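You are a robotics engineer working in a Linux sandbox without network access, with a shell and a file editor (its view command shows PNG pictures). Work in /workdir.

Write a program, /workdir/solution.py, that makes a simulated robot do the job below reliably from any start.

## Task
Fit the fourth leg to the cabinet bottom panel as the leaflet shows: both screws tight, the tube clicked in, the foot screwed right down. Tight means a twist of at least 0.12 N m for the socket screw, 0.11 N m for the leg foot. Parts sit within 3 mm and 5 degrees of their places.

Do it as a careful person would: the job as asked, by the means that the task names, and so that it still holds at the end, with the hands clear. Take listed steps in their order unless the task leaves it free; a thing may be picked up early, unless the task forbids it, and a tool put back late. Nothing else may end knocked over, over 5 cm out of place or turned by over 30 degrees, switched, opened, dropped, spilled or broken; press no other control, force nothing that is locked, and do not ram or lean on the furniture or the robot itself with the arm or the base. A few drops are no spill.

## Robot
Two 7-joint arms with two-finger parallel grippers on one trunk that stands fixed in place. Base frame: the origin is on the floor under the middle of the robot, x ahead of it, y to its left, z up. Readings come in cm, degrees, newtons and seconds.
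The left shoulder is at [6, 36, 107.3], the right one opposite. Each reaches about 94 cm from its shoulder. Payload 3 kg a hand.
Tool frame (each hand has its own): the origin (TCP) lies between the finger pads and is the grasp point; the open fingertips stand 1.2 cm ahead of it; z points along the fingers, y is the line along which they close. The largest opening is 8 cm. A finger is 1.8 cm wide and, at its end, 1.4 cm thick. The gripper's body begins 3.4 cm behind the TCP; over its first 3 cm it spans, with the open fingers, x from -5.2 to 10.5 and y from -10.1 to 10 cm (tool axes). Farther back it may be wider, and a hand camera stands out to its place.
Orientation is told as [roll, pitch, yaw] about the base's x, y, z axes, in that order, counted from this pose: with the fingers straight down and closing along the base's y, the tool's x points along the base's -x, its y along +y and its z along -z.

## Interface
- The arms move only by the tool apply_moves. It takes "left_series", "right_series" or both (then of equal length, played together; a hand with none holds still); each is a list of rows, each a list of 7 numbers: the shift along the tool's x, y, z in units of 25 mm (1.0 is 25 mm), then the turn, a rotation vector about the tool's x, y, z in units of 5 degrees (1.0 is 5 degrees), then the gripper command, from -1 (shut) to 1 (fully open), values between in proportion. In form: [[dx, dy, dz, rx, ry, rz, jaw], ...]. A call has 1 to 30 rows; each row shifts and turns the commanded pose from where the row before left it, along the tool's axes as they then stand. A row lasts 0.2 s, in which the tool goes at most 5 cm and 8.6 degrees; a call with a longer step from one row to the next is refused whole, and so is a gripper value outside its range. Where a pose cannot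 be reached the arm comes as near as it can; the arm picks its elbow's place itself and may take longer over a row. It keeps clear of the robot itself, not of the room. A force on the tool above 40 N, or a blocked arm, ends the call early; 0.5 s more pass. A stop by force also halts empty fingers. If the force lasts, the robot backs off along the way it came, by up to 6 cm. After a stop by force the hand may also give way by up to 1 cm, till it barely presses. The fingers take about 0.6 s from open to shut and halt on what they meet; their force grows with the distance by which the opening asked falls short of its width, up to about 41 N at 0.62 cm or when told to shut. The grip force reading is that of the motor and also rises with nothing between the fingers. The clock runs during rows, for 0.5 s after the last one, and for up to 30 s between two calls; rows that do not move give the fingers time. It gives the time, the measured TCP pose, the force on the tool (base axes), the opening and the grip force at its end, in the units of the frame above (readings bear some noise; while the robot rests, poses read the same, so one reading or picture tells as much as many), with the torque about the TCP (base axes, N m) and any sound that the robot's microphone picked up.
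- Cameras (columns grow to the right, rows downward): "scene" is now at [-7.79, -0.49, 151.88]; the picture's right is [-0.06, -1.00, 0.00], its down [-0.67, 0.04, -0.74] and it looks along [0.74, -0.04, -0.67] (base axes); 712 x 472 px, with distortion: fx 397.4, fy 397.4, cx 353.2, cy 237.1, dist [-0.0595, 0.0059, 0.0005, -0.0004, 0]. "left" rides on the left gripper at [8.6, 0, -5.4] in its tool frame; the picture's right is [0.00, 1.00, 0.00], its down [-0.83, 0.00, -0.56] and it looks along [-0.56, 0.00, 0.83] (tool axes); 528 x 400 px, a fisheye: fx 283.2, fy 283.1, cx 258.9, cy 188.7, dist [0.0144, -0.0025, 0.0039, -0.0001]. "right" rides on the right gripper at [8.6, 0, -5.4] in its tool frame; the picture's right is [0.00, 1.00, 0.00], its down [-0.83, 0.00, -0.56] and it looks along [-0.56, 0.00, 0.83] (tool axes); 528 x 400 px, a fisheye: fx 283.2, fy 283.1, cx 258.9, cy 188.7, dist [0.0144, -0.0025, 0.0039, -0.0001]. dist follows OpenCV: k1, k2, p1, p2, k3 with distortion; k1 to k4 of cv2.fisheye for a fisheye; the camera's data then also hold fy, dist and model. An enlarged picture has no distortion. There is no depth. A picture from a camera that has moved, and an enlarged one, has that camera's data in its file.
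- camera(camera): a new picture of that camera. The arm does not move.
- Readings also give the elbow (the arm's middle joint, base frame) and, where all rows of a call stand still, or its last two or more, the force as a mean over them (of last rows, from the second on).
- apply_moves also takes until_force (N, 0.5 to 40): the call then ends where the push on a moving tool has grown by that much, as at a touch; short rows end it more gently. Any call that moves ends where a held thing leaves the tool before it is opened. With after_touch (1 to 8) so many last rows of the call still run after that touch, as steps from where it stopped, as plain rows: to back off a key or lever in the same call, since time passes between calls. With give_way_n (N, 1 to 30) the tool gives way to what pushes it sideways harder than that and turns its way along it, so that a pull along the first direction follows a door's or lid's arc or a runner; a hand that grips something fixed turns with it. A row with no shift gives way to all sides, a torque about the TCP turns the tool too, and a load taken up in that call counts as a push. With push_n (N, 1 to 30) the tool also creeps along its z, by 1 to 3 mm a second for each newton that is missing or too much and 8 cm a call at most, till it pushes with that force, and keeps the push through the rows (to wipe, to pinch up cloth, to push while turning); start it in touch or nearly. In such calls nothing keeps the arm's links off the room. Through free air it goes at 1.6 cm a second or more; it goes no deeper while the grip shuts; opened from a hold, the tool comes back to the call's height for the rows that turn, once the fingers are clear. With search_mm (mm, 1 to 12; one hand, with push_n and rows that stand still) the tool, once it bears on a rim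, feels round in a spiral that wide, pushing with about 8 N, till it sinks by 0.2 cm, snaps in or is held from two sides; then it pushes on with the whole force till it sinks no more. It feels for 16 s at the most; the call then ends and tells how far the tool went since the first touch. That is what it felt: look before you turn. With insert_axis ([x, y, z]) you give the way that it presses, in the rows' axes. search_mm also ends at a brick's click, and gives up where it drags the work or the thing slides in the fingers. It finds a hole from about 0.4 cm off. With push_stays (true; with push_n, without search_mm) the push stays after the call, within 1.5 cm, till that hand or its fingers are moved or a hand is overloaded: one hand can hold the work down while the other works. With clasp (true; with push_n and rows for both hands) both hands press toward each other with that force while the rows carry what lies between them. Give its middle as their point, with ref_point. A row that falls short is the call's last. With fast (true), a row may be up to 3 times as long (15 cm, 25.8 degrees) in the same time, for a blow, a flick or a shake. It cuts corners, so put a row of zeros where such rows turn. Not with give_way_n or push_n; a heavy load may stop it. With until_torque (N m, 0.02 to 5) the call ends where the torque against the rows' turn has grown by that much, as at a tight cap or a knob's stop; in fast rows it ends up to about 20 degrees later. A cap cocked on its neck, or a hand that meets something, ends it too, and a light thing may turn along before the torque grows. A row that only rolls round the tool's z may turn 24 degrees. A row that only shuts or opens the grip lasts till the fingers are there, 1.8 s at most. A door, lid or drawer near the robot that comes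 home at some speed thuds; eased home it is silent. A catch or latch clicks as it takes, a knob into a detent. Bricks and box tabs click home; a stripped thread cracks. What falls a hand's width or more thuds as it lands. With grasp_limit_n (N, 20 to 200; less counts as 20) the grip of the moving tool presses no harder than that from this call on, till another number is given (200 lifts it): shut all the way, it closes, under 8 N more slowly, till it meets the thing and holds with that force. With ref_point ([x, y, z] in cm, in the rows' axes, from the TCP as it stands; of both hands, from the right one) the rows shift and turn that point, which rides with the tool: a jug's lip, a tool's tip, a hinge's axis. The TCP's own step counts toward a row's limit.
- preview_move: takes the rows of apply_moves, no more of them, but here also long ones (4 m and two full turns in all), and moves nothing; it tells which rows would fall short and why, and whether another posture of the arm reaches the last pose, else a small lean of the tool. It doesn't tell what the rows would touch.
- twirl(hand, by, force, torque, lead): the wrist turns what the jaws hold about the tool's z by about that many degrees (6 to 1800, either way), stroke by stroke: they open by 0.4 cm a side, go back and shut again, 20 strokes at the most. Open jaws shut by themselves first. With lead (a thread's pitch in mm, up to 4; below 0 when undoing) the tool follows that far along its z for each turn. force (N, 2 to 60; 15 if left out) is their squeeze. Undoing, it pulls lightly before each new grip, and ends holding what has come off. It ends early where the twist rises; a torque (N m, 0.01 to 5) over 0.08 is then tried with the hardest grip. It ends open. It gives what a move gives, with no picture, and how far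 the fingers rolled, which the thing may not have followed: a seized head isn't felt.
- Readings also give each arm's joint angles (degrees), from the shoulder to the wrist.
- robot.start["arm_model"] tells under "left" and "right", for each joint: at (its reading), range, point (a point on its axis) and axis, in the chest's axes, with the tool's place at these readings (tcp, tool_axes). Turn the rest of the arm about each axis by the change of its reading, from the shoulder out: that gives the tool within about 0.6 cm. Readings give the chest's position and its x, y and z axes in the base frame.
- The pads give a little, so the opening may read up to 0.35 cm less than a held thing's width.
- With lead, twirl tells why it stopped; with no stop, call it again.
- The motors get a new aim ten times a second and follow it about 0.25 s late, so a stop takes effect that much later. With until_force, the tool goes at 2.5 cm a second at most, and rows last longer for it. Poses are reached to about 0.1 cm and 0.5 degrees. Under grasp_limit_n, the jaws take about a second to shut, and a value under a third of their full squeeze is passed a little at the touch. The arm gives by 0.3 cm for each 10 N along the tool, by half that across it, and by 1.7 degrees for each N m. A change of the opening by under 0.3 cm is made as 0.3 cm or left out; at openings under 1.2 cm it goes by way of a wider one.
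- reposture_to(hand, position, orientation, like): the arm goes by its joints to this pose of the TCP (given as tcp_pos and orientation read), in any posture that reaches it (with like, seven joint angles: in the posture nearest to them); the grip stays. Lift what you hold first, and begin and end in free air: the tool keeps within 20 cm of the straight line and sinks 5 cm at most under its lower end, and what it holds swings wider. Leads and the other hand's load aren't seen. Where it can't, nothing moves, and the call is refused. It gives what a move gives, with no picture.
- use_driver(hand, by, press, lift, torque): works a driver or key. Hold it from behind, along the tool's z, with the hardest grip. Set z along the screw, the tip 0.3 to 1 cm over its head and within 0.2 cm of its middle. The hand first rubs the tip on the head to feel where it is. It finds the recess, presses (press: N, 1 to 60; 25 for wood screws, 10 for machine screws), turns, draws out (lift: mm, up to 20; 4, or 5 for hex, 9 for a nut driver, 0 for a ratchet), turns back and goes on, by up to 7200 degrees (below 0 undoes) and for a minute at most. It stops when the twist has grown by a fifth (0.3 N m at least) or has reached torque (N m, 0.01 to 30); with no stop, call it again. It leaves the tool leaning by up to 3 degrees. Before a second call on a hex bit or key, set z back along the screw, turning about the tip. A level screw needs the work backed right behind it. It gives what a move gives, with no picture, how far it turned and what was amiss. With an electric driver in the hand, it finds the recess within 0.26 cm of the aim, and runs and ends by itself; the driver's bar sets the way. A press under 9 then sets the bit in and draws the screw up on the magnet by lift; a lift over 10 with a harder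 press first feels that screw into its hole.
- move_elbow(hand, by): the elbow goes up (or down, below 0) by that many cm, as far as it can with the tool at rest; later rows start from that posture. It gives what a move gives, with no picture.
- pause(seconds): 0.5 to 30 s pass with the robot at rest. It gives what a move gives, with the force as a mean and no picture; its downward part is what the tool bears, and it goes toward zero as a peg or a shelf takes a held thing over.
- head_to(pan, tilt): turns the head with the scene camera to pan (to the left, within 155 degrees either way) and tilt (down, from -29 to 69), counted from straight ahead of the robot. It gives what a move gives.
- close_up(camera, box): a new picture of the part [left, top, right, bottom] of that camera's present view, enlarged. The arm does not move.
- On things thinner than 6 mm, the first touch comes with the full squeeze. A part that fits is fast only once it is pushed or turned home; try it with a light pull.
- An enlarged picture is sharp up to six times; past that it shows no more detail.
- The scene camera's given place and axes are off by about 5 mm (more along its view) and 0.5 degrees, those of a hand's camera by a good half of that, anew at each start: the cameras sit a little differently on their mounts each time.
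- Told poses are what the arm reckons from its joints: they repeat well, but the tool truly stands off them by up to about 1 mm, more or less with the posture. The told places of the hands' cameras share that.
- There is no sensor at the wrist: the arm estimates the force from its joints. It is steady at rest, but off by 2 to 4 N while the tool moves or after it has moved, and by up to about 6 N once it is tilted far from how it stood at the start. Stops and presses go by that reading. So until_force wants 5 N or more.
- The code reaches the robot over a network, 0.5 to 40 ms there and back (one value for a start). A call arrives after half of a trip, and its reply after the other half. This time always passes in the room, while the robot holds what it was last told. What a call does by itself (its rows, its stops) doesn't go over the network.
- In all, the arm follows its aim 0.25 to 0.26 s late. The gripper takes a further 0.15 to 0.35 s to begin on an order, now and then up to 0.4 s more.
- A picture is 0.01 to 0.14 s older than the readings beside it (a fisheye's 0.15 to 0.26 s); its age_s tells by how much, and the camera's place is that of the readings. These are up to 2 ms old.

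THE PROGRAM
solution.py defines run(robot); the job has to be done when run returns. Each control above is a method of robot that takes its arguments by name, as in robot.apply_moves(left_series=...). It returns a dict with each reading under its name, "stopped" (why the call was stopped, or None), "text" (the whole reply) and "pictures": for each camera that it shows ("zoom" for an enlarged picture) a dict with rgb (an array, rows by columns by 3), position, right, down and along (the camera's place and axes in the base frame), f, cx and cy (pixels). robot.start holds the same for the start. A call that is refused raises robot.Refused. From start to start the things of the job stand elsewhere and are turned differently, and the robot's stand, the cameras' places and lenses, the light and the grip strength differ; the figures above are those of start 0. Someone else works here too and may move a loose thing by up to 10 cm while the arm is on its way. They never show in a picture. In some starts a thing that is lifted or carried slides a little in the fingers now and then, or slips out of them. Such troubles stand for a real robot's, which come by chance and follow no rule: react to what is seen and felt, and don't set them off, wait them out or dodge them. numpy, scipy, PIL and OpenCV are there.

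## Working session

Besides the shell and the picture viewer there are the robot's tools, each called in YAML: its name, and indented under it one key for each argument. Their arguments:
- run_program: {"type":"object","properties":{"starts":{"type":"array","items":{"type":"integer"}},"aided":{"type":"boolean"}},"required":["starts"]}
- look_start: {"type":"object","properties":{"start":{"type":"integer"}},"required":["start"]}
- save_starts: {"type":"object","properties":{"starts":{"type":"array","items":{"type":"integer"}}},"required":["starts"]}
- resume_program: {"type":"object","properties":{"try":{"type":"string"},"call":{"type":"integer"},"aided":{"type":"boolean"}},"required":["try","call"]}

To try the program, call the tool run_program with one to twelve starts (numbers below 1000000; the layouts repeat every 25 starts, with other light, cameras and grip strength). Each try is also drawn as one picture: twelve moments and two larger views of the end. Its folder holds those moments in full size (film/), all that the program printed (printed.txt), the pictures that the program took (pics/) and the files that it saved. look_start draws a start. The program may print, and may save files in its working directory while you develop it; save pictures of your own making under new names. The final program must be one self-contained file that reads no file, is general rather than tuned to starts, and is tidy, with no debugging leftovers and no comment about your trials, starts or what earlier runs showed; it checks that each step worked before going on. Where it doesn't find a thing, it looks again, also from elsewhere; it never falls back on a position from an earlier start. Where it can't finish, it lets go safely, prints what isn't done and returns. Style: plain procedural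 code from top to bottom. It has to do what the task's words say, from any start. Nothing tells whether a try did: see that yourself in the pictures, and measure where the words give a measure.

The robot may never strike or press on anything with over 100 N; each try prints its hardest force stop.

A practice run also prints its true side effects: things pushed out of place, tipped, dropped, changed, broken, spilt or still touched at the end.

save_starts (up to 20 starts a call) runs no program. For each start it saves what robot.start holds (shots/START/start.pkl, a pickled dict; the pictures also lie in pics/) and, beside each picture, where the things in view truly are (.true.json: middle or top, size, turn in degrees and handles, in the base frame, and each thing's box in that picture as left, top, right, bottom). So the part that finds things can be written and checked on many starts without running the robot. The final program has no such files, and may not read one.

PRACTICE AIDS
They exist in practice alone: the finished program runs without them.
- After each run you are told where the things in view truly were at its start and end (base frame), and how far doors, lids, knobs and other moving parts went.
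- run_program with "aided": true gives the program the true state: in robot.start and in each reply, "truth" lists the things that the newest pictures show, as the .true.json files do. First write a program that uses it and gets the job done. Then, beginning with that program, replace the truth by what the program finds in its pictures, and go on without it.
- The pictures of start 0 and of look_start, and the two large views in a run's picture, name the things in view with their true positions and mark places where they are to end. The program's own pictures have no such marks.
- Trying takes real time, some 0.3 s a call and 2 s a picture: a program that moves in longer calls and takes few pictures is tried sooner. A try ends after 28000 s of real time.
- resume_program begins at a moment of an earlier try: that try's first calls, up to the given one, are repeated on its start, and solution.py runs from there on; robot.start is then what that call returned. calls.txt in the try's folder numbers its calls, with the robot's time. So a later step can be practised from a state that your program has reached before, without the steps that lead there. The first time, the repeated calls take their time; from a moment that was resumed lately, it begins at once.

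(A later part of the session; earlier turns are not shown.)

```bash
cd /workdir; cat src/f_job.py | head -420
```

```text
# ---------------------------------------------------------------- the job

SCREW_SET = -0.1                              # height of a screw's tip over the panel when it stands in its hole
SCREWS = list(zip(('first screw', 'second screw'), SCREW_HOLES))
PITCH, FOOT_TURN = 0.3, 1437                  # the foot's thread, and the turn from its start to its end
FOOT_TWIST = 0.14                             # in N m, with a margin over what is asked
HEIGHT_DOUBT = 130                            # how well the foot's height tells its turn
FOOT = dict(turn=0.0, doubt=0.0)              # the turn that the foot has been given, and by how much that may be wrong
DRIVER_GRASP = pointing((-1, 0, 14.6), 0, 62)  # how the right hand holds the driver
PASSING = pointing((0, 0, 0), 35, 50)         # how the right hand is turned when it gives or takes the driver
DRAWN = {}                                    # the right tool's pose, and its grasp, with the driver just out of its block


def find_things():
    survey()
    for name in loose(THINGS):
        ensure_known(name)
    align_head_camera()


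def seat_strain(panel):
    """How far the left arm is from its limit when it works upright at the seat."""
    points = apply(panel @ SEAT, [(x, 0, z) for x in (-3.3, 3.3) for z in (2, 24)])
    return max(stretch('left', pointing(point)) for point in points) - REACH


def sweep(goal):
    """The panel's poses on a straight way to the goal."""
    way = goal[:3, 3] - PLACES['panel'][:3, 3]
    return [shift(*way * share) @ PLACES['panel'] for share in (0.25, 0.5, 0.75, 1)]


def drag_panel(goal):
    """Slide the panel to the goal by a leg, best by one that runs ahead of its middle or behind it."""
    way = unit(apply(inv(PLACES['panel']), goal[:3, 3]))
    options = [(cost + abs(x * way[1] - y * way[0]) / 2, hand, grasp) for x, y in FITTED
               for cost, hand, grasp in grasps(['left'], (x, y, PANEL_TOP + LEG_HEIGHT - 0.6), LEANS[:5])]
    if not drag('panel', options, goal, find=sight_leg):
        raise Trouble('the left hand cannot take the panel')


def bring_panel():
    """If the seat is out of the left arm's reach, draw the panel nearer. The screwdriver may have to make room."""
    ensure_known('panel')
    if seat_strain(PLACES['panel']) < -1.2:
        return

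    def in_the_way(goal, name, pose):
        return min(gaps(apply(pose, thing_skin(name)), SHAPES['panel'], panel).min() for panel in sweep(goal)) < 1.2

    def penalty(goal):
        if seat_strain(goal) > -2.7 or not on_table(outline(SHAPES['panel'], goal), -4).all():
            return np.inf
        crowding = max(12 - outline(SHAPES['panel'], goal)[:, 1].min(), 0) * (distance(goal, PLACES['panel']) > 4)
        return crowding + sum((6 if name == 'screwdriver' else np.inf) for name, pose in PLACES.items()
                              if name != 'panel' and in_the_way(goal, name, pose))

    options = [(norm(way), shift(*way) @ PLACES['panel']) for way in grid((-24, 3), (-12, 13), 1.0)]
    _, goal = next(best_first(options, penalty), (0, None))
    if goal is None:
        raise Trouble('there is no room to bring the panel within reach')
    if not holder('screwdriver'):
        ensure_known('screwdriver')
    here = PLACES.get('screwdriver', HOMES.get('screwdriver'))
    if holder('screwdriver') or in_the_way(goal, 'screwdriver', here):
        def extra_cost(spot):
            needed = -16 < middle(SHAPES['screwdriver'], spot)[1] < goal[1, 3]
            if spot[0, 3] > 74 or in_the_way(goal, 'screwdriver', spot):
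                return np.inf
            return distance(spot, here) / 20 + 10 * needed

        carry('screwdriver', lambda: free_spots('screwdriver', (0, -45, 45, -90, 90), extra_cost))
    drag_panel(goal)
    sight_seat()


def join_panel(name, part_count):
    """From now on the thing is a part of the panel."""
    DONE.append(name)
    PLACES.pop(name, None)
    SHAPES['panel'] = SHAPES['panel'][:2 + 4 * len(FITTED)] + leg(*SEAT[:3, 3])[:part_count]


def seat_socket():
    def goals():
        return [(0, seat()), (0, seat() @ turn(Z, 180))]

    ensure_known('panel')
    if not holds('left', 'socket'):
        fetch('socket', from_above('socket', (0, 12, -12, 24, -24)), goals())
    sight_seat()
    measure_load()
    _, pose = go_over('left', goals(), PEG + 1.5)
    settle('left', shift(z=PEG + 0.25) @ pose)
    move('left', shift(z=-0.8) @ pose, step=0.2, until_force=14)
    if tool('left')[2, 3] > pose[2, 3] + PEG / 2:
        feel_for_hole('left', 14, 4)
    if tool('left')[2, 3] > pose[2, 3] + 0.3:
        move('left', shift(z=3) @ tool('left'))
        raise Trouble('the pegs of the socket did not go in')
    release('left')
    join_panel('socket', 2)


def has_screw_head():
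    return abs(width('left') - GRIPS['screw'][1]) < 0.22


def take_screw(stand):
    """Take a screw out of its block. Gives False if there is none left in it."""
    options = [(cost + 12 * grasp[0, 1] ** 2, hand, grasp) for cost, hand, grasp in from_above('screw')]
    for _ in range(2):
        if not holder('screw block'):
            ensure_known('screw block')
            PLACES['screw'] = PLACES['screw block'] @ shift(*stand)
            try:
                if take('screw', options, find=sight_screw):
                    return True
            except BlockEmpty:
                return False
            finally:
                PLACES.pop('screw', None)
        carry('screw block', spots_for_screw_block)
    raise Trouble('the left hand cannot take a screw')


def drop_screw():
    """Let the held screw go aslant, low over the open table, so that it comes to lie on its side."""
    def extra_cost(goal):
        near = room(around(goal[:3, 3], [3, 3, 0]), ['screw'])
        return max(stretch('left', pointing(goal[:3, 3])) - REACH, 0) + 2 * (3 - near) + max(EDGES['near'] + 10 - goal[0, 3], 0)

    hand = holder('screw')
    set_down(hand, free_spots('screw', range(-180, 180, 45), extra_cost, pointing(2.6 * Z, 0, -55) @ HELD[hand][1]))


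def stand_fallen_screw(stand):
    """Pinch a fallen screw aslant and stand it in its block again. If it lies badly, it is first laid in the open."""
    aslant = pinches(['left'], [(0, 0.58, 0)], [0], (-43, -38))
    by_the_shank = [(cost, hand, DOWN @ grasp) for cost, hand, grasp in grasps(SIDE, (0, 0, -0.3), (15, 0, -15))]
    ensure_known('screw block')
    for _ in range(4):
        if not holder('screw'):
            find_fallen_screw()
            if PLACES['screw'][2, 2] < -0.5:
                if not take('screw', by_the_shank, find=None, rise=2):
                    raise Trouble('no hand can take the screw that stands on its head')
            elif take('screw', aslant, find=sight_fallen_screw):
                break
        if holder('screw') and HELD[holder('screw')][1][2, 2] > 0.9:
            drop_screw()
        else:
            lay_out('screw', aslant, shift(z=0.5) @ STANCES['screw'][0])
    else:
        raise Trouble('the left hand cannot take the fallen screw')
    measure_load()
    lower_into(any_turn(sight_stand(stand)), 1.1, 5, 0.4)
    release('left')


def feel_screw(goal):
    """Feel whether a screw stands at the goal. One that has sunk in past the start of its thread is drawn up onto it."""
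    pose = pointing(apply(goal, GRIP_HEIGHT['screw'] * Z), present_posture('left')[3])
    for depth in (0, 0.62):
        set_opening('left', 2.2)
        move('left', shift(z=-depth) @ pose, step=0.3, until_force=8)
        set_opening('left', 0, grasp_limit_n=20)
        if found := has_screw_head():
            break
    if found and depth:
        move('left', shift(z=0.3) @ pose, step=0.08, until_force=5)
    set_opening('left', 2.2)
    move('left', shift(z=6) @ pose, step=2)
    return found


def set_screws():
    """Stand both screws in their holes with the fingers."""
    for (screw, hole), stand in zip(SCREWS, SCREW_STANDS):
        if screw in DONE:
            continue
        ensure_known('panel')
        if not holds_from_above('screw'):
            if holder('screw') or not take_screw(stand):
                stand_fallen_screw(stand)
                if not take_screw(stand):
                    raise Trouble('the screw did not stay in its block')
        if not has_screw_head():
            empty_hands()
            raise Trouble('the screw was not held by its head')
        sight_seat()
        measure_load()
        goal = seat() @ shift(*hole) @ shift(z=SCREW_SET)
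        try:
            lower_into(any_turn(goal), PLATE - SCREW_SET + 0.3, 5, 0.28)
            lose('left')
        except Slip:
            # A screw that slips out right over its hole may be in it all the same.
            if distance(tool('left'), goal) > 4:
                raise
        if not feel_screw(goal):
            raise Trouble(f'the {screw} does not stand in its hole')
        LET_GO['screw'].pop()
        DONE.append(screw)
        SHAPES['panel'].append(rod('any', 1.1, PANEL_TOP, PANEL_TOP + SCREW_SET + SCREW_LENGTH, *apply(SEAT, hole)[:2]))


def put_back(name):
    if name in HOMES:
        if not holder(name):
            ensure_known(name)
        carry(name, lambda: spots_near(name, HOMES[name]))
        del HOMES[name]


def put_panel_back():
    """The panel may swing about the leg by which it is slid, so it is looked at afterwards."""
    if 'panel' in HOMES:
        ensure_known('panel')
        home = min((HOMES['panel'], HOMES['panel'] @ turn(Z, 180)), key=lambda home: turn_between(home, PLACES['panel']))
        drag_panel(home)
        survey()
        ensure_known('panel')
        if distance(PLACES['panel'], home) > 1.5 or abs(wrap(turn_between(PLACES['panel'], home), 180)) > 5:
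            raise Trouble('the panel is not back in its place')
        del HOMES['panel']


def draw_driver():
    ensure_known('tool block')
    sight_tool_block()
    options = [(abs(yaw) / 5, 'right', turn(Z, yaw) @ DRIVER_GRASP) for yaw in range(-10, 21, 5)]
    if not take('driver', options, find=check_driver, rise=0):
        raise Trouble('the right hand cannot take the driver')
    HELD['right'] = 'driver', inv(DRIVER_GRASP)
    DRAWN.update(tool=shift(z=9) @ tool('right'), grasp=DRIVER_GRASP)
    move('right', DRAWN['tool'], step=1.5)


def take_driver():
    """Get the driver into the right hand, from the side. Gives True if it has come straight out of its block."""
    if holds('right', 'driver') and angle_between(HELD['right'][1][:3, 2], DRIVER_GRASP[2, :3]) < 8:
        return False
    flat = False
    if not holder('driver'):
        ensure_known('driver')
        if upright('driver'):
            draw_driver()
            return True
        inspect('driver')
        handle = outline(SHAPES['driver'][-1:], PLACES['driver'])
        flat = np.ptp(ground_heights(handle, 'driver')) == 0 and room(apply(PLACES['driver'], thing_skin('driver')), ['driver']) > -0.3
    take_anyhow('driver', [(0, 'right', DRIVER_GRASP)], STANCES['driver'][1], flat)
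    return False


def fetch_driver():
    """The left hand takes the driver from behind, out of the right one."""
    drawn = take_driver()
    giving, taking = hand_over('right', [(PASSING, PASSING @ HELD['right'][1] @ pointing((0, 0, 19.8), 180))])
    measure_load()
    if drawn:
        grasp = inv(taking @ HELD['left'][1]) @ giving
        DRAWN['grasp'] = shift(z=DRIVER_GRASP[2, 3] - grasp[2, 3]) @ grasp


def drive_screws():
    if not holds_from_above('driver'):
        fetch_driver()
    for screw, hole in SCREWS:
        if f'{screw} tight' not in DONE:
            ensure_known('panel')
            sight_seat()
            measure_load()
            head = seat() @ shift(*hole) @ shift(z=SCREW_SET + SCREW_LENGTH)
            _, pose = go_over('left', any_turn(shift(z=0.75) @ head), 2)
            settle('left', pose)
            reply = command('use_driver', hand='left', by=3600, press=15, lift=4)
            tip = (tool('left') @ HELD['left'][1])[2, 3]
            move('left', shift(z=4) @ tool('left'), step=1)
            if 'twist' not in (reply['stopped'] or '') or tip > head[2, 3] - 0.7:
                raise Trouble(f'the {screw} was not driven home: {reply["stopped"]}')
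            DONE.append(f'{screw} tight')


def return_driver():
    """Hand the driver back as it was handed over, and lower it into its hole."""
    if 'driver' not in HOMES:
        return
    if holds_from_above('driver'):
        measure_load()
        hand_over('left', [(PASSING @ inv(HELD['left'][1] @ DRAWN['grasp']), PASSING)])
    elif not holder('driver'):
        ensure_known('driver')
        if upright('driver'):
            del HOMES['driver']
            return
    take_driver()
    drawn = DRAWN['tool']
    go('right', drawn)
    settle('right', drawn)
    if touch_down('right', 5.5)[2, 3] > drawn[2, 3] - 4.8:
        feel_for_hole('right', 9, 10)
    move('right', shift(z=drawn[2, 3] - 9.3 - tool('right')[2, 3]) @ tool('right'), step=0.5, until_force=12)
    if tool('right')[2, 3] > drawn[2, 3] - 6.5:
        move('right', drawn, step=1)
        raise Trouble('the driver does not go into its block')
    release('right')
    PLACES['driver'] = HOMES.pop('driver')
    park('right')


def stand_tube_down():
    """The left hand has the tube by the wrong end. It stands it where the right hand can take it from the side."""
    def extra_cost(goal):
        near = room(around(goal[:3, 3] + [-3, -4, 0], [6, 6, 2]))
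        return norm(goal[:2, 3] - (64, -4)) / 10 + 3 * (3 - near) if abs(goal[1, 3]) < 24 else np.inf

    set_down('left', free_spots('tube', range(0, 360, 45), extra_cost, STANCES['tube'][1] @ turn(Y, 180)))


def fetch_tube():
    """Get the tube into the left hand, by its countersunk end."""
    # The left hand will come to the free end, so the camera may be on that side only where it leans well away.
    options = [option for option in side_grasps(['right'], -2.3, (110, 100, 120, 90, 80, 70))
               if option[2][2, 0] < 0 or option[2][2, 2] > 0.1]
    if holds('left', 'tube') and HELD['left'][1][2, 2] > 0.9:
        stand_tube_down()
    elif not holder('tube'):
        ensure_known('tube')
        if repeats() > 1:
            clear_away('tube')
        face_tube()
    if not holder('tube') and upright('tube'):
        return fetch('tube', from_above('tube'))
    standing = not holder('tube') and PLACES['tube'][2, 2] < -0.5
    take_anyhow('tube', options, STANCES['tube'][1] @ DOWN if standing else STANCES['tube'][0])
    pass_to_left()


def press_home():
    """Press straight down with 30 N, which is what the tube's catch needs."""
    rows = rows_along('left', [shift(z=-0.1 * row) @ tool('left') for row in range(1, 21)])
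    follow('left', rows, until_force=max(30 - READINGS['left_force'][2], 10))


def grip_tube_straight():
    """Let the tube settle in the socket, and grip it anew with the tool upright on its axis."""
    tube = seat() @ shift(z=PLATE + TUBE_LENGTH / 2)
    pose = pointing(apply(tube, GRIP_HEIGHT['tube'] * Z), present_posture('left')[3])
    lose('left')
    set_opening('left', GRIPS['tube'][0])
    grip('left', 'tube', pose, 0)
    HELD['left'] = 'tube', inv(pose) @ tube


def click_tube():
    """Press the tube into the socket. If its catch does not take even with a new grip, it was held by the wrong end."""
    if holder('tube') or not tube_clicked():
        ensure_known('panel')
        if not holds_from_above('tube'):
            fetch_tube()
        sight_seat()
        measure_load()
        lower_into(any_turn(seat() @ shift(z=PLATE + TUBE_LENGTH / 2 + 0.4)), BOSS - PLATE + 0.6, 10, 1.05, 3, feel=True)
        press_home()
        if not tube_clicked():
            grip_tube_straight()
            press_home()
        if not tube_clicked():
            move('left', shift(z=5) @ tool('left'), step=0.5)
            HELD['left'] = 'tube', HELD['left'][1] @ turn(Y, 0 if CATCH else 180)
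            raise Trouble('the tube did not click in')
        release('left')
    join_panel('tube', 3)


def fetch_foot():
    """Get the foot into the left hand. One that lies on its face is turned over by the right hand."""
    if not holder('foot'):
        ensure_known('foot')
        inspect('foot')
    if (HELD[holder('foot')][1] if holder('foot') else DOWN @ PLACES['foot'])[2, 2] < 0.4:
        return fetch('foot', from_above('foot'))
    take_anyhow('foot', stud_grasps(['right'], (-58,)), STANCES['foot'][-1])
    pass_to_left()


def set_foot():
    """Stand the foot on the start of its thread."""
    ensure_known('panel')
    if not holds_from_above('foot'):
        fetch_foot()
    sight_seat()
    measure_load()
    goal = seat() @ shift(z=LEG_HEIGHT - FOOT_HEIGHT + FOOT_TURN * PITCH / 360)
    # The foot is let go with its stud just in the tube: held fast, it would wrench at the tube as the thread takes.
    lower_into(any_turn(goal), 1.4, 7, 0.52, tries=1, end=0.3)
    del HELD['left']
    set_opening('left', 6.2)
    join_panel('foot', 4)


def come_to_foot():
    """Bring the open fingers about the foot, with the tool on the leg's axis. Gives the tool's pose."""
    height = LEG_HEIGHT - FOOT_HEIGHT + GRIP_HEIGHT['foot'] + max(FOOT_TURN - FOOT['turn'], 0) * PITCH / 360
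    if norm(tool('left')[:2, 3] - seat()[:2, 3]) > 1:
        OPENING['left'] = GRIPS['foot'][0]
        sight_seat()
        go_to_any('left', view_poses(apply(seat(), height * Z), (0, 0, 6), leans=(0,)))
    unwind = np.clip(-90 - READINGS['left_joint angles'][6], 0, 90)
    pose = pointing(apply(seat(), height * Z), present_posture('left')[3] + unwind)
    settle('left', pose)
    return pose


def feel_foot():
    """Touch the foot with the shut fingers. Gives the turn that its height shows."""
    come_to_foot()
    above = pointing(apply(seat(), (LEG_HEIGHT + FINGERTIP + 2.3) * Z), present_posture('left')[3])
```

```bash
cd /workdir; sed -n 420,600p src/f_job.py
```

```text
    above = pointing(apply(seat(), (LEG_HEIGHT + FINGERTIP + 2.3) * Z), present_posture('left')[3])
    set_opening('left', GRIPS['foot'][0])
    move('left', above)
    set_opening('left', 0, grasp_limit_n=20)
    height = touch_down('left', 4)[2, 3] - FINGERTIP - seat()[2, 3]
    move('left', above, step=1)
    set_opening('left', GRIPS['foot'][0])
    return FOOT_TURN - (height - LEG_HEIGHT) * 360 / PITCH


def click_tube_again():
    """Grip the tube from the side, under the foot, and press it back into its catch."""
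    sight_seat()
    PLACES['tube'] = seat() @ shift(z=PLATE + TUBE_LENGTH / 2)
    if take('tube', side_grasps(['left'], 0, (62, 55)), find=None, rise=0):
        press_home()
        release('left')
    if not tube_clicked():
        raise Trouble('the tube does not click in again')


def count_turn(angle):
    """A tube that has come out of its catch turns along with the foot, which spoils the count."""
    FOOT['turn'] += angle
    if not tube_clicked():
        FOOT['doubt'] = HEIGHT_DOUBT
        raise Trouble('the tube has come out of its catch')


def twist_foot(pose, angle):
    """Turn the foot slowly by a small angle and let go. Gives the twist that the wrist lost in letting go."""
    move('left', pose @ turn(Z, -angle))
    set_opening('left', 0, grasp_limit_n=20)
    if not width_fits('left', 'foot'):
        raise Trouble('the left hand did not get hold of the foot')
    gripped = tool('left')
    poses = [pose @ turn(Z, -rest) for rest in np.linspace(angle, 0, 11)[1:]]
    held = follow('left', rows_along('left', poses + [pose] * 2), until_torque=0.35)['left_moment'][2]
    turned = turn_vector(inv(gripped) @ tool('left'))[2]
    twist = held - set_opening('left', 5.9)['left_moment'][2]
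    count_turn(turned)
    return twist


def tighten_foot():
    """Turn the foot on in small steps. Gives True once it resists with the twist asked for, or will not turn at all."""
    pose = come_to_foot()
    twists, turns = [0.0], [FOOT['turn']]
    for _ in range(40):
        ahead = FOOT_TURN - FOOT['turn']
        lost = FOOT['doubt'] or ahead < -8
        twists.append(twist_foot(pose, 14 if lost else np.clip(ahead / 2, 2.5, 14)))
        turns.append(FOOT['turn'])
        # The readings scatter, so away from the thread's known end they have to be the higher to count.
        needed = FOOT_TWIST + 0.012 * (15 if lost else np.clip(FOOT_TURN - 3 - FOOT['turn'], 0, 15))
        if np.mean(twists[-2:]) > needed or len(turns) > 4 and turns[-1] - turns[-5] < 3:
            return True
    return False


def screw_foot():
    """Twirl the foot most of the way and tighten it gently, as a knock at the end would twist the tube out."""
    ensure_known('panel')
    if not tube_clicked():
        click_tube_again()
    if TROUBLES:
        shown = feel_foot()
        if FOOT['doubt'] or abs(shown - FOOT['turn']) > HEIGHT_DOUBT:
            FOOT.update(turn=shown, doubt=HEIGHT_DOUBT)
    come_to_foot()
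    for _ in range(4):
        if (rest := FOOT_TURN - 55 - FOOT['doubt'] - FOOT['turn']) > 10:
            count_turn(command('twirl', hand='left', by=min(rest, 800), force=20, lead=10 * PITCH)['fingers rolled'])
    set_opening('left', 5.9)
    if not tighten_foot() or feel_foot() < FOOT_TURN - 2 * HEIGHT_DOUBT:
        raise Trouble('the foot is not screwed right down')


def empty_hands():
    """Put down what the hands hold, wherever there is room."""
    if holder('screw'):
        drop_screw()
    for hand, (name, in_hand) in list(HELD.items()):
        here = tool(hand) @ in_hand
        stances = {'tube': STANCES['tube'] + [STANCES['tube'][1] @ DOWN],
                   'driver': [STANCES['driver'][1] if hand == 'right' else shift(z=1) @ turn(Y, 60)]}.get(name, STANCES[name])
        set_down(hand, [goal for stance in stances
                        for goal in free_spots(name, range(-180, 180, 45), lambda goal: distance(goal, here) / 20, stance)])


def recover():
    """After trouble: see what the hands still hold, get them clear, and check where everything is."""
    for hand in SIDE:
        if hand in HELD and not width_fits(hand, HELD[hand][0]):
            lose(hand)
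        if tool(hand)[2, 3] < TABLE + 20:
            move(hand, shift(z=5) @ tool(hand), step=1)
    if not HELD or repeats() > 1:
        survey()
    if repeats() == 2 and not holder('driver'):
        empty_hands()


def attempt(step):
    """Do a step; after trouble, try it again from what is then seen. Gives True if it is done."""
    TROUBLES.clear()
    for number in range(20):
        try:
            if number:
                recover()
            step()
            return True
        except Slip as slip:
            print('Trouble:', slip)
            TROUBLES.clear()
        except Trouble as trouble:
            print('Trouble:', trouble)
            TROUBLES.append(str(trouble))
        except KeyError as name:
            print('Trouble: lost track of', name)
            TROUBLES.append(str(name))
        if repeats() == 4:
            break
    return False


# Each step: what it is called, what does it, and whether the later work depends on it.
STEPS = [
    ('find the things', find_things, True),
    ('bring the panel within reach', bring_panel, True),
    ('measure the seat', calibrate_hand_camera, True),
    ('seat the socket', seat_socket, True),
    ('stand the screws in their holes', set_screws, True),
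    ('put the screw block back', lambda: put_back('screw block'), False),
    ('drive the screws', drive_screws, True),
    ('put the driver back', return_driver, False),
    ('click the tube in', click_tube, True),
    ('stand the foot on its thread', set_foot, True),
    ('screw the foot down', screw_foot, True),
    ('put the parts block back', lambda: put_back('parts block'), False),
    ('put the panel back', put_panel_back, False),
    ('put the screwdriver back', lambda: put_back('screwdriver'), False),
]


def start(robot):
    READINGS.update(robot.start, robot=robot)
    for hand in SIDE:
        LENSES[hand] = robot.start['pictures'][hand]
        MOUNTS[hand] = inv(tool(hand)) @ camera_pose(LENSES[hand])
    command('head_to', pan=0, tilt=42)
    LENSES['scene'] = command('camera', camera='scene')['pictures']['scene']


def run(robot):
    start(robot)
    undone, stuck = [], False
    for name, step, needed in STEPS:
        if (stuck and needed) or not attempt(step):
            undone.append(name)
            stuck = stuck or needed
            if step is not drive_screws:
                attempt(empty_hands)
    for hand in SIDE:
        attempt(lambda: park(hand))
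    print('Not done: ' + '; '.join(undone) if undone else 'The leg is fitted.')
```

```bash
cd /workdir; cat src/e_handling.py
```

```text
# ---------------------------------------------------------------- handling

ALL_ROUND = range(0, 360, 15)
LEANS = (0, 15, -15, 30, -30, 45, -45)
# Heights and rolls of the tool with which a block can be lifted, and those with which it can only be slid.
FIRM, SHALLOW = [(2.3, 0), (2.3, 7), (2.7, 0), (2.7, 7)], [(3.2, 0), (3.2, 7), (2.3, 14), (2.7, 14), (3.0, 10)]
# For each thing: the opening to come with, and the widths that the fingers may then find.
GRIPS = {'panel': (8.0, 5.05), 'driver': (8.0, 4.2), 'screw block': (6.2, 4.95), 'parts block': (7.4, 5.95),
         'screwdriver': (5.6, 3.0), 'socket': (6.8, 4.1), 'screw': (3.1, 0.95, 0.65, 2.05), 'tube': (5.2, 3.3),
         'foot': (7.4, 5.05, 2.05)}
# Each thing that fits the left hand from above is gripped at this height in its own frame.
GRIP_HEIGHT = {'socket': 2.0, 'screw': SCREW_LENGTH + 0.4, 'tube': TUBE_LENGTH / 2 - 1.7, 'foot': FOOT_HEIGHT - 0.2}


def grasps(hands, position, leans=(0,), yaws=ALL_ROUND, rolls=(0,), back=0.0):
    """Ways to grip a thing, as cost, hand and tool pose in the thing's frame. The first lean is the best."""
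    return [(abs(abs(lean) - abs(leans[0])) / 8 + abs(roll) / 2, hand, pointing(position, yaw, lean, roll) @ shift(z=-back))
            for hand in hands for yaw in yaws for lean in leans for roll in rolls]


def from_above(name, leans=(0,)):
    return grasps(['left'], (0, 0, GRIP_HEIGHT[name]), leans)


def side_grasps(hands, z, leans):
    """Ways to grip a rod across its axis, at that height in its own frame."""
    leans = [side * lean for lean in leans for side in (-1, 1)]
    return [(cost + 3 * back, hand, grasp) for back in (0.2, 0.5, 0.8)
            for cost, hand, grasp in grasps(hands, (0, 0, z), leans, np.arange(0, 360, 7.5), back=back)]


def block_grasps(ways, farthest=3.6):
    """Ways to grip a block across its width, for each height and roll of the tool."""
    return [(cost + abs(x) / 2 + 3 * (z - 2.3), hand, grasp) for x in {0, -3.6, 3.6, -farthest, farthest} for z, roll in ways
            for cost, hand, grasp in grasps(SIDE, (x, 0, z), LEANS, (0, 180), {roll, -roll})]


def pinches(hands, spots, yaws, leans):
    """Ways to pinch a lying screw with the very fingertips. The spots have a cost and a place over the ground."""
    return [(cost + abs(wrap(yaw, 90)) / 10, hand,
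             inv(STANCES['screw'][0]) @ pointing((x, y, 0.55), yaw, lean) @ shift(-lean / 110, 0, -0.88))
            for hand in hands for cost, x, y in spots for yaw in yaws for lean in leans]


def stud_grasps(hands, leans):
    """Ways to grip the foot by its stud."""
    return [(cost, hand, DOWN @ grasp) for cost, hand, grasp in grasps(hands, (0, 0, -0.5), leans, back=0.1)]


def skewed_grasps(stance, spots):
    """Ways to grip a rod that lies in this stance askew and from afar, as a last resort. The fingers then turn it square."""
    yaws = [way + side * skew for way in (0, 180) for side in (-1, 1) for skew in (25, 35, 45)]
    return [(cost + 12 + 8 * abs(grasp[0, 1]), hand, inv(stance) @ grasp) for spot in spots
            for cost, hand, grasp in grasps(SIDE, spot, (-38, -45, -52), yaws, back=0.5)]


def askew(name, grasp):
    return name in ('tube', 'driver') and abs(grasp[2, 1]) > 0.3


def carrying_grasps(name):
    """Ways to grip a thing in order to stand it somewhere else."""
    if name == 'screw':
        leans = (0, 12, 25, -20, -40)
        across = pinches(SIDE, [(0, 0.58, 0), (1, -0.3, 0), (2, 1.2, 0), (3, -1, 0)],
                         [yaw for yaw in ALL_ROUND if abs(wrap(yaw, 180)) <= 30], leans)
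        by_the_ends = pinches(SIDE, [(4, -0.14, 0), (8, -0.14, 0.55), (8, -0.14, -0.55)], (75, 90, 105, -75, -90, -105), leans)
        return across + by_the_ends
    if name.endswith('block'):
        return block_grasps(FIRM)
    if name == 'tube' and abs(PLACES[name][2, 2]) < 0.5:
        square = [option for z in (0, -2.3, 2.3) for option in side_grasps(SIDE, z, (90, 75, 105, 60, 120, 45, 135))]
        return square + skewed_grasps(STANCES[name][0], [(x, 0, 1.8) for x in (0, -1.2, 1.2, -2.3, 2.3)])
    if name == 'tube' and not upright(name):
        return [(cost, hand, DOWN @ grasp) for cost, hand, grasp in grasps(SIDE, (0, 0, GRIP_HEIGHT[name]), LEANS)]
    if name == 'screwdriver':
        return side_grasps(SIDE, 0, (90, 75, 105, 60, 120))
    if name == 'driver':
        square = [option for z in (15.5, 13.5, 18.5) for option in grasps(SIDE, (-0.7, 0, z), (90, 75, 105, 120, 135), [0])
                  + grasps(SIDE, (-0.7, 0, z), (-90, -75, -105, -120, -60, -45), [180])]
        return square + skewed_grasps(STANCES[name][1], [(x, 0, 2.5) for x in (1.5, 0, 4)])
    if name == 'foot' and PLACES[name][2, 2] < -0.5:
        return stud_grasps(SIDE, LEANS)
    return grasps(SIDE, (0, 0, GRIP_HEIGHT[name]), LEANS + ((60, -60) if name == 'foot' else ()))


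def holds(hand, name):
    return hand in HELD and HELD[hand][0] == name


def holder(name):
    return next((hand for hand in SIDE if holds(hand, name)), None)


def holds_from_above(name):
    return holds('left', name) and HELD['left'][1][2, 2] < -0.9


def width_fits(hand, name):
    return any(abs(width(hand) - size) < 0.45 for size in GRIPS[name][1:])


def standoff(name):
    """How far before a grasp the hand stops to look."""
    return 6.0 if name == 'driver' else 10.0


def coming_opening(name, grasp):
    return 8.0 if askew(name, grasp) else GRIPS[name][0]


def parting_opening(name):
    return min(GRIPS[name][0], 2 * GRIPS[name][1])


def grip_strain(hand, name, pose, opening, way):
    """The strain of coming to grip the thing, or of leaving it, with the tool at the pose."""
    # At a screw, the fingertips are meant to come close to the ground.
    poses = [shift(z=0.6 * (name == 'screw')) @ pose @ shift(z=-back) for back in (0, 3, way)]
    return 6 * abs(pose[2, 1]) + strain(hand, poses, opening, ignore=[name], needed=0.25 - 0.15 * repeats())


def ranked_goals(hand, name, grasp, goals):
    """The goals, which are (cost, pose of the thing), as far as the hand can take the thing there."""
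    reached = stretch(hand, np.array([goal for _, goal in goals]).reshape(-1, 4, 4) @ grasp) <= REACH
    return best_first(itertools.compress(goals, reached),
                      lambda goal: grip_strain(hand, name, goal @ grasp, parting_opening(name), 0.6 * standoff(name)))


def ranked_grasps(name, pose, options, goals=None):
    """The grasps that are possible with the thing at the pose and, if there are goals, at one of these."""
    def penalty(option):
        hand, grasp = option
        cost = grip_strain(hand, name, pose @ grasp, coming_opening(name, grasp), standoff(name))
        if goals is not None and cost < np.inf:
            cost += next(ranked_goals(hand, name, grasp, goals), [np.inf])[0]
        return cost

    options = [option for option in options if (pose @ option[2])[2, 2] < -0.45]
    return best_first([(cost + detour(hand, pose @ grasp @ shift(z=-standoff(name))), (hand, grasp))
                       for cost, hand, grasp in options], penalty)


def grip(hand, name, pose, back):
    """Feel the way to the pose and shut the fingers there. If the thing is not there, go back again."""
    opening = OPENING[hand]
    FOOT_VIEWS.clear()
    settle(hand, pose @ shift(z=-back))
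    if not move(hand, pose @ shift(z=-0.5 * (name == 'screw')), step=0.5, until_force=10) and name == 'screw':
        move(hand, pose, step=0.07, until_force=5)
    if distance(tool(hand), pose) < 0.5:
        set_opening(hand, 0, grasp_limit_n=20 if name == 'screw' else 200)
        if width_fits(hand, name):
            return
        set_opening(hand, opening)
    move(hand, pose @ shift(z=-back - 2))
    raise Trouble(f'the {hand} hand did not get hold of the {name}')


def lift_off(hand, rise):
    """Lift the load. What can roll is at once taken away from the table's edge or far side, as far as there is room."""
    name, in_hand = HELD[hand]
    start = tool(hand)
    x = (start @ in_hand)[0, 3]
    wanted = np.clip(np.clip(x, EDGES['near'] + 11, 81) - x, -8, 8) * (name in ('foot', 'tube'))
    ways = [(wanted * share, side * wanted * share) for share in (1, 0.5) for side in (0, 0.6, -0.6)] * bool(wanted)
    for way in ways:
        poses = [shift(*np.multiply(way, share), 0.4 + (rise - 0.4) * share ** 2) @ start for share in np.linspace(0, 1, 6)]
        if strain(hand, poses[1:], width(hand), HELD[hand], needed=0.6) < np.inf:
            follow(hand, rows_along(hand, poses))
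            return
    move(hand, shift(z=rise) @ start, step=1.5)


def take(name, options, goals=None, find=sight, rise=4.0):
    """Look at the thing from close by, grip it and lift it. Gives the hand, or None if no grasp is possible."""
    options = [option for option in options if option[1] not in HELD]
    looked_from = None
    for _ in range(5):
        for _, (hand, grasp) in itertools.islice(ranked_grasps(name, PLACES[name], options, goals), 6):
            pose = PLACES[name] @ grasp
            before = pose @ shift(z=-standoff(name))
            near = looked_from == hand and distance(tool(hand), before) < 4 and turn_between(tool(hand), before) < 35
            park(OTHER[hand])
            OPENING[hand] = coming_opening(name, grasp)
            if travel(hand, before, then=[pose]):
                break
        else:
            return None
        if near or not find:
            known = PLACES.pop(name)
            grip(hand, name, pose, 3)
            squaring = swing(grasp[2, :3], grasp[2, :3] * [1, 0, 1]) if askew(name, grasp) else LEVEL
            HELD[hand] = name, squaring @ inv(grasp)
            if name not in GRIP_HEIGHT:
                HOMES.setdefault(name, known)
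            if rise:
                lift_off(hand, rise)
            return hand
        find(hand, name)
        looked_from = hand
    raise Trouble(f'the {name} does not keep its place')


def release(hand, back=6.0):
    name = lose(hand)
    set_opening(hand, min(max(parting_opening(name), width(hand) + 0.8), 8))
    move(hand, tool(hand) @ shift(z=-back), step=2)


def go_over(hand, goals, height):
    """Carry the load to that height over the best of the goals. Gives the goal, and the tool's pose for it."""
    name, in_hand = HELD[hand]
    park(OTHER[hand])
    goals = [(cost + detour(hand, goal @ inv(in_hand)), goal) for cost, goal in goals]
    for _, goal in itertools.islice(ranked_goals(hand, name, inv(in_hand), goals), 6):
        pose = goal @ inv(in_hand)
        if travel(hand, shift(z=height) @ pose, then=[pose]):
            return goal, pose
    raise Trouble(f'the {hand} hand cannot take the {name} to its place')


def set_down(hand, goals):
    name, _ = HELD[hand]
    goal, pose = go_over(hand, goals, 2.0)
    move(hand, shift(z=-1.0) @ pose, step=0.4, until_force=6)
    # A long load may hang lower than it is thought to, so a second try takes an earlier touch for the table.
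    if tool(hand)[2, 3] > pose[2, 3] + 1.0 + 1.2 * repeats():
        move(hand, shift(z=4) @ pose)
        raise Trouble(f'something is in the way of the {name}')
    release(hand)
    PLACES[name] = goal


def free_spots(name, turns, extra_cost, stance=None):
    """Poses on the table, with costs, where the thing has room: its present stance or another, shifted and turned."""
    if stance is None:
        here = PLACES[name] if name in PLACES else HOMES[name]
        stance = shift(*-here[:2, 3], -TABLE) @ here
    goals = []
    for spot in grid((EDGES['near'] + 2.6, 84), (EDGES['right'] + 3, EDGES['left'] - 3), 2.0):
        for angle in turns:
            goal = shift(*spot, TABLE) @ turn(Z, angle) @ stance
            points = apply(goal, thing_skin(name))
            if on_table(points, 1.0).all() and (extra := extra_cost(goal)) < np.inf:
                space = room(points, [name], 1.2)
                if space > 0.8:
                    rolling_off = max(EDGES['near'] + 10 - spot[0], 0) / 4 * (name in ('foot', 'tube'))
                    goals.append((extra + abs(angle) / 60 + 3 * max(2.5 - space, 0) + rolling_off, goal))
    return goals


def spots_for_left(name, grip_points):
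    """Free spots where the left hand can come down on all these points of the upright thing."""
    here = PLACES.get(name, LEVEL)
    stance = STANCES[name][-1 if name == 'tube' else 0]
    tilt = here[:3, 2] * [1, 1, 0]
    upright = swing(here[:3, 2], Z) @ here if norm(tilt) > 0.5 else here
    stance = turn(Z, heading(upright[:3, 0])) @ stance

    def extra_cost(goal):
        if goal[1, 3] > max(here[1, 3], 0) + 24:
            return np.inf
        reached = max(stretch('left', pointing(point)) for point in apply(goal, grip_points)) < REACH - 1.7
        return distance(goal, here) / 20 if reached else np.inf

    def hand_room(point):
        poses = [(0, pointing(point, yaw)) for yaw in range(-180, 60, 45)]
        return next(best_first(poses, lambda pose: strain('left', [pose], GRIPS[name][0], ignore=[name])), [np.inf])[0]

    spots = free_spots(name, (0, -40, 40, -80, 80), extra_cost, stance)
    return [(cost + max(map(hand_room, apply(goal, grip_points))), goal) for cost, goal in spots]


def spots_for_screw_block():
    return spots_for_left('screw block', np.add(SCREW_STANDS, GRIP_HEIGHT['screw'] * Z))


def lift(name, goals):
    """Pick the thing up, with whichever hand can take it to one of the goals. Gives that hand, or None."""
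    find = sight_fallen_screw if name == 'screw' else sight
    return holder(name) or take(name, carrying_grasps(name), goals, find)


def gap_between(name, other):
    return gaps(apply(PLACES[name], thing_skin(name)), SHAPES[other], PLACES[other]).min()


def free_block(name):
    """A foot that leans on a block would topple as the block goes, so it is cleared away first."""
    if name.endswith('block') and name in PLACES and 'foot' in PLACES and gap_between('foot', name) < 0.3:
        inspect('foot')
        if gap_between('foot', name) < 0.3:
            clear_away('foot')


def clear_away(name):
    """Stand a thing on the right, where it has room all round. The screw block only makes room for a fallen screw."""
    def extra_cost(goal):
        if stretch('right', pointing(goal[:3, 3])) > REACH - 5 or middle(SHAPES[name], goal)[1] > -20:
            return np.inf
        near = room(apply(goal, around(middle(SHAPES[name]), np.ptp(outline(SHAPES[name]), axis=0) / 2 + 2)), [name])
        return 3 * (3 - near) + (-goal[0, 2] if name == 'tube' else distance(goal, PLACES[name]) / 20)

    free_block(name)
    if name == 'screw block':
        goals = [(cost, goal) for cost, goal in spots_for_screw_block() if distance(goal, PLACES['screw']) > 12]
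    else:
        goals = free_spots(name, range(-180, 180, 45) if name == 'tube' else (0, -45, 45), extra_cost)
    hand = lift(name, goals)
    if hand:
        set_down(hand, goals)
    return bool(hand)


def spots_near(name, pose):
    """Poses, with costs, that are the given one or nearly, and in which the thing has room."""
    spots = [(2 * norm(way) + abs(angle) / 5, shift(*way) @ about(middle(SHAPES[name], pose), turn(Z, angle)) @ pose)
             for way in grid((-3, 3.1), (-3, 3.1), 1.0) if norm(way) < 3.2 for angle in (0, -14, 14)]
    skins = [apply(spot, thing_skin(name)) for _, spot in spots]
    return [(cost + 6 * max(0.4 - room(points, [name], 1.2), 0), spot) for (cost, spot), points in zip(spots, skins)
            if on_table(points, 0).all() and room(points, [name]) > 0.4]


def drag(name, options, goal, find=sight):
    """Slide the thing to the goal without lifting it. Gives False if no grasp is possible."""
    hand = take(name, options, [(0, goal)], find, rise=0)
    if hand:
        try:
            move(hand, goal @ inv(HELD[hand][1]), step=0.8)
        finally:
            if hand in HELD:
                dragged = tool(hand) @ HELD[hand][1]
                PLACES[name] = shift(*dragged[:2, 3], TABLE) @ turn(Z, heading(dragged[:3, 0]))
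                release(hand)
    return bool(hand)


def ease_out(name, goals):
    """Slide a block a little, to where there is room for a firm grip."""
    def penalty(spot):
        return next(ranked_grasps(name, spot, carrying_grasps(name), goals), [np.inf])[0]

    spots = [(cost / 4, spot) for cost, spot in spots_near(name, PLACES[name]) if distance(spot, PLACES[name]) > 2.5]
    return any(drag(name, block_grasps(FIRM + SHALLOW, 4.5), spot) for _, spot in itertools.islice(best_first(spots, penalty), 4))


def grasp_cost(name, pose):
    return next(ranked_grasps(name, pose, carrying_grasps(name)), [np.inf])[0]


def push_out(name):
    """Push a hemmed-in thing with the shut fingers to where it can be gripped. Gives False if there is no such way."""
    points = apply(PLACES[name], thing_skin(name))
    centre = np.r_[points.mean(0)[:2], points[:, 2].min() + 2.0]

    def way_cost(way):
        passed = np.vstack([points + share * way + 0.3 * Z for share in (0.3, 0.6, 1)])
        free = room(passed, [name]) > 0 and on_table(passed, 3).all()
        return grasp_cost(name, shift(*way) @ PLACES[name]) if free else np.inf

    def push_cost(push):
        hand, poses = push
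        return strain(hand, poses[:2], 0) + strain(hand, poses[2:], 0, ignore=[name])

    ways = [(length / 2, length * turn(Z, bearing)[:3, 0]) for bearing in range(0, 360, 30) for length in (3, 6, 9)]
    for _, way in best_first(ways, way_cost):
        ahead, aside = (points - centre) @ unit(way), (points - centre) @ np.cross(Z, unit(way))
        behind = centre + unit(way) * (ahead[np.abs(aside) < 1.8].min() - 2)
        stops = [behind + 5 * Z, behind, behind + way / 2, behind + way + unit(way)]
        pushes = [(cost, (hand, [shift(*stop) @ pose for stop in stops]))
                  for cost, hand, pose in grasps(SIDE, (0, 0, 0), LEANS) if hand not in HELD]
        for _, (hand, poses) in itertools.islice(best_first(pushes, push_cost), 3):
            park(OTHER[hand])
            set_opening(hand, 0)
            if travel(hand, poses[0], then=poses[1:]):
                if not move(hand, poses[1], step=0.5, until_force=8):
                    move(hand, poses[-1], step=0.5, until_force=12)
                move(hand, shift(z=5) @ tool(hand))
                del PLACES[name]
                FOOT_VIEWS.clear()
                return True
    return False


def carry(name, spots):
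    """Stand the thing at the best of the goals that spots() gives. What hems it in is cleared away first."""
    free_block(name)
    goals = spots()
    hand = lift(name, goals)
    if not hand and name.endswith('block') and ease_out(name, goals):
        hand = lift(name, goals)
    others = ['screw block'] * (name == 'screw') + ['foot', 'tube'] + ['parts block'] * ('socket' in DONE)
    for other in others:
        if not hand and other != name and other in PLACES and (other == 'screw block' or other not in HOMES):
            hemmed = gap_between(name, other) < 4
            crowding = other == 'parts block' and name != 'screw' and grasp_cost(name, PLACES[name]) < np.inf
            if (hemmed or crowding) and clear_away(other):
                goals = spots()
                hand = lift(name, goals)
    if not hand and name in ('socket', 'driver', 'tube', 'foot') and push_out(name):
        raise Trouble(f'the {name} had to be pushed into the open')
    if not hand:
        if name in THINGS:
            inspect(name)
        raise Trouble(f'no hand can move the {name}')
    set_down(hand, goals)


def fetch(name, options, goals=None):
    """Get the thing into the left hand. If that hand cannot take it where it is, it is brought nearer first."""
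    if not holder(name):
        ensure_known(name)
        if take(name, options, goals):
            return
    carry(name, lambda: spots_for_left(name, [(0, 0, GRIP_HEIGHT[name])]))
    if not take(name, options, goals):
        raise Trouble(f'the left hand cannot take the {name}')


def lay_out(name, options, stance):
    """Lay the thing in the open, in that stance, so that one of the grasps becomes possible."""
    def spots():
        here = tool(holder(name)) if holder(name) else PLACES[name]
        goals = free_spots(name, range(-180, 180, 45), lambda goal: 0, stance)
        for spot, yaw in itertools.product(grid((-8, 9), (-8, 9), 4), range(0, 360, 45)):
            goal = PLACES['panel'] @ shift(*spot, PANEL_TOP) @ turn(Z, yaw) @ stance
            if room(apply(shift(z=3) @ goal, thing_skin(name)), [name]) > 2.8:
                goals.append((0, goal))
        goals = [(cost + distance(goal, here) / 8, goal) for cost, goal in goals
                 if stretch(options[0][1], pointing(goal[:3, 3])) < REACH + 10]
        rated = ((cost + next(ranked_grasps(name, goal, options), [np.inf])[0], goal)
                 for cost, goal in sorted(goals, key=lambda option: option[0]))
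        return list(itertools.islice((option for option in rated if option[0] < np.inf), 80))

    carry(name, spots)


def take_anyhow(name, options, stance, at_once=True):
    """Take the thing by one of the grasps. Where it lies badly for these, it is first laid in the open."""
    if not (at_once and not holder(name) and take(name, options)):
        lay_out(name, options, stance)
        if not take(name, options):
            raise Trouble(f'the {options[0][1]} hand cannot take the {name}')


def hand_over(giver, pairs):
    """Pass the load to the other hand, low and well over the table in case it falls. Gives the two tools' poses.

    Each pair has poses for the giving and the taking tool. It is shifted and turned to where there is room.
    """
    taker, (name, in_hand) = OTHER[giver], HELD[giver]
    opening = GRIPS[name][0]
    if taker in HELD:
        raise Trouble(f'the {taker} hand is not free to take the {name}')
    options = []
    for giving, taking in pairs:
        points = outline(SHAPES[name], giving @ in_hand)
        bottom = points[points[:, 2].argmin()]
        if gaps(apply(taking, hand_skin(opening)), HAND_BODY, giving).min() > 0.5:
            for (x, y), height, angle in itertools.product(grid((64, 81), (-20, 21), 4), (3, 6, 9, 13, 18), range(-30, 31, 15)):
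                motion = shift(x, y, TABLE + height) @ turn(Z, angle) @ shift(*-bottom)
                options.append((height / 2 + max(76 - x, 0) / 2 + abs(angle) / 20, (motion @ giving, motion @ taking)))

    def penalty(pair):
        if max(stretch(giver, pair[0]), stretch(taker, pair[1])) > REACH - 2:
            return np.inf
        return (strain(giver, [shift(z=-1) @ pair[0]], width(giver), HELD[giver])
                + sum(strain(hand, [shift(z=-1) @ pose @ shift(z=-back) for back in (0, 7)], opening)
                      for hand, pose in zip((giver, taker), pair)))

    for _, (giving, taking) in itertools.islice(best_first(options, penalty), 6):
        park(taker)
        OPENING[taker] = opening
        if travel(giver, giving):
            settle(giver, giving)
            if taker == 'right':
                # Rows that tilt the hand this far forward would take its wrist round the wrong way.
                reposture(taker, pointing((62, -14, 108), 25, 52), [40, 8, -20, 135, -10, -20, 10])
            if travel(taker, taking @ shift(z=-7), then=[taking]):
                break
    else:
        raise Trouble(f'the hands find no place to pass the {name}')
    grip(taker, name, taking, 4.5)
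    HELD[taker] = name, inv(taking) @ giving @ in_hand
    release(giver, 7)
    park(giver)
    return giving, taking


def pass_to_left():
    """The right hand has the tube or the foot by its lower end. The left one takes it by the upper end."""
    name, in_hand = HELD['right']
    lean = angle_between(in_hand[:3, 2], -Z) / 2
    pairs = []
    for taking in (pointing((0, 0, 0), -90, lean), pointing((0, 0, 0), 90, -lean)):
        givings = [taking @ inv(pointing((0, 0, GRIP_HEIGHT[name]), yaw)) @ inv(in_hand) for yaw in np.arange(0, 360, 7.5)]
        pairs.append((min(givings, key=lambda giving: giving[2, 2]), taking))
    hand_over('right', pairs)


def feel_for_hole(hand, force, radius_mm):
    """Press straight down and feel round in a spiral till the load sinks in."""
    pose = tool(hand)
    follow(hand, rows_along(hand, [pose] * 2), push_n=force, search_mm=radius_mm, insert_axis=list(-pose[2, :3]))


def lower_into(goals, height, force, slack, tries=9, feel=False, end=-0.5):
    """Lower the left hand's load from that height over its goal toward the end height. It has to come within slack of the goal.

    Where it lands on a rim, it is tried a little to the side, first in the way that the camera judges worst.
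    """
    goal, pose = go_over('left', goals, height + 1.5)
    for x, y in ((0, 0), (1, 0), (-1, 0), (0, 1), (0, -1), (2, 0), (-2, 0), (3, 0), (-3, 0))[:tries]:
        aim = shift(*(0.09 * (x * pose[:3, 0] + y * pose[:3, 1]))[:2]) @ pose
        settle('left', shift(z=height) @ aim)
        move('left', shift(z=end) @ aim, step=0.15, until_force=force)
        if feel and tool('left')[2, 3] > pose[2, 3] + slack:
            feel_for_hole('left', force, 3)
        if tool('left')[2, 3] < pose[2, 3] + slack or feel and tube_clicked():
            return goal
        move('left', shift(z=pose[2, 3] + height - tool('left')[2, 3]) @ tool('left'))
    raise Trouble(f'the {HELD["left"][0]} does not go in')


def any_turn(pose):
    return [(0, pose @ turn(Z, yaw)) for yaw in range(0, 360, 10)]
```

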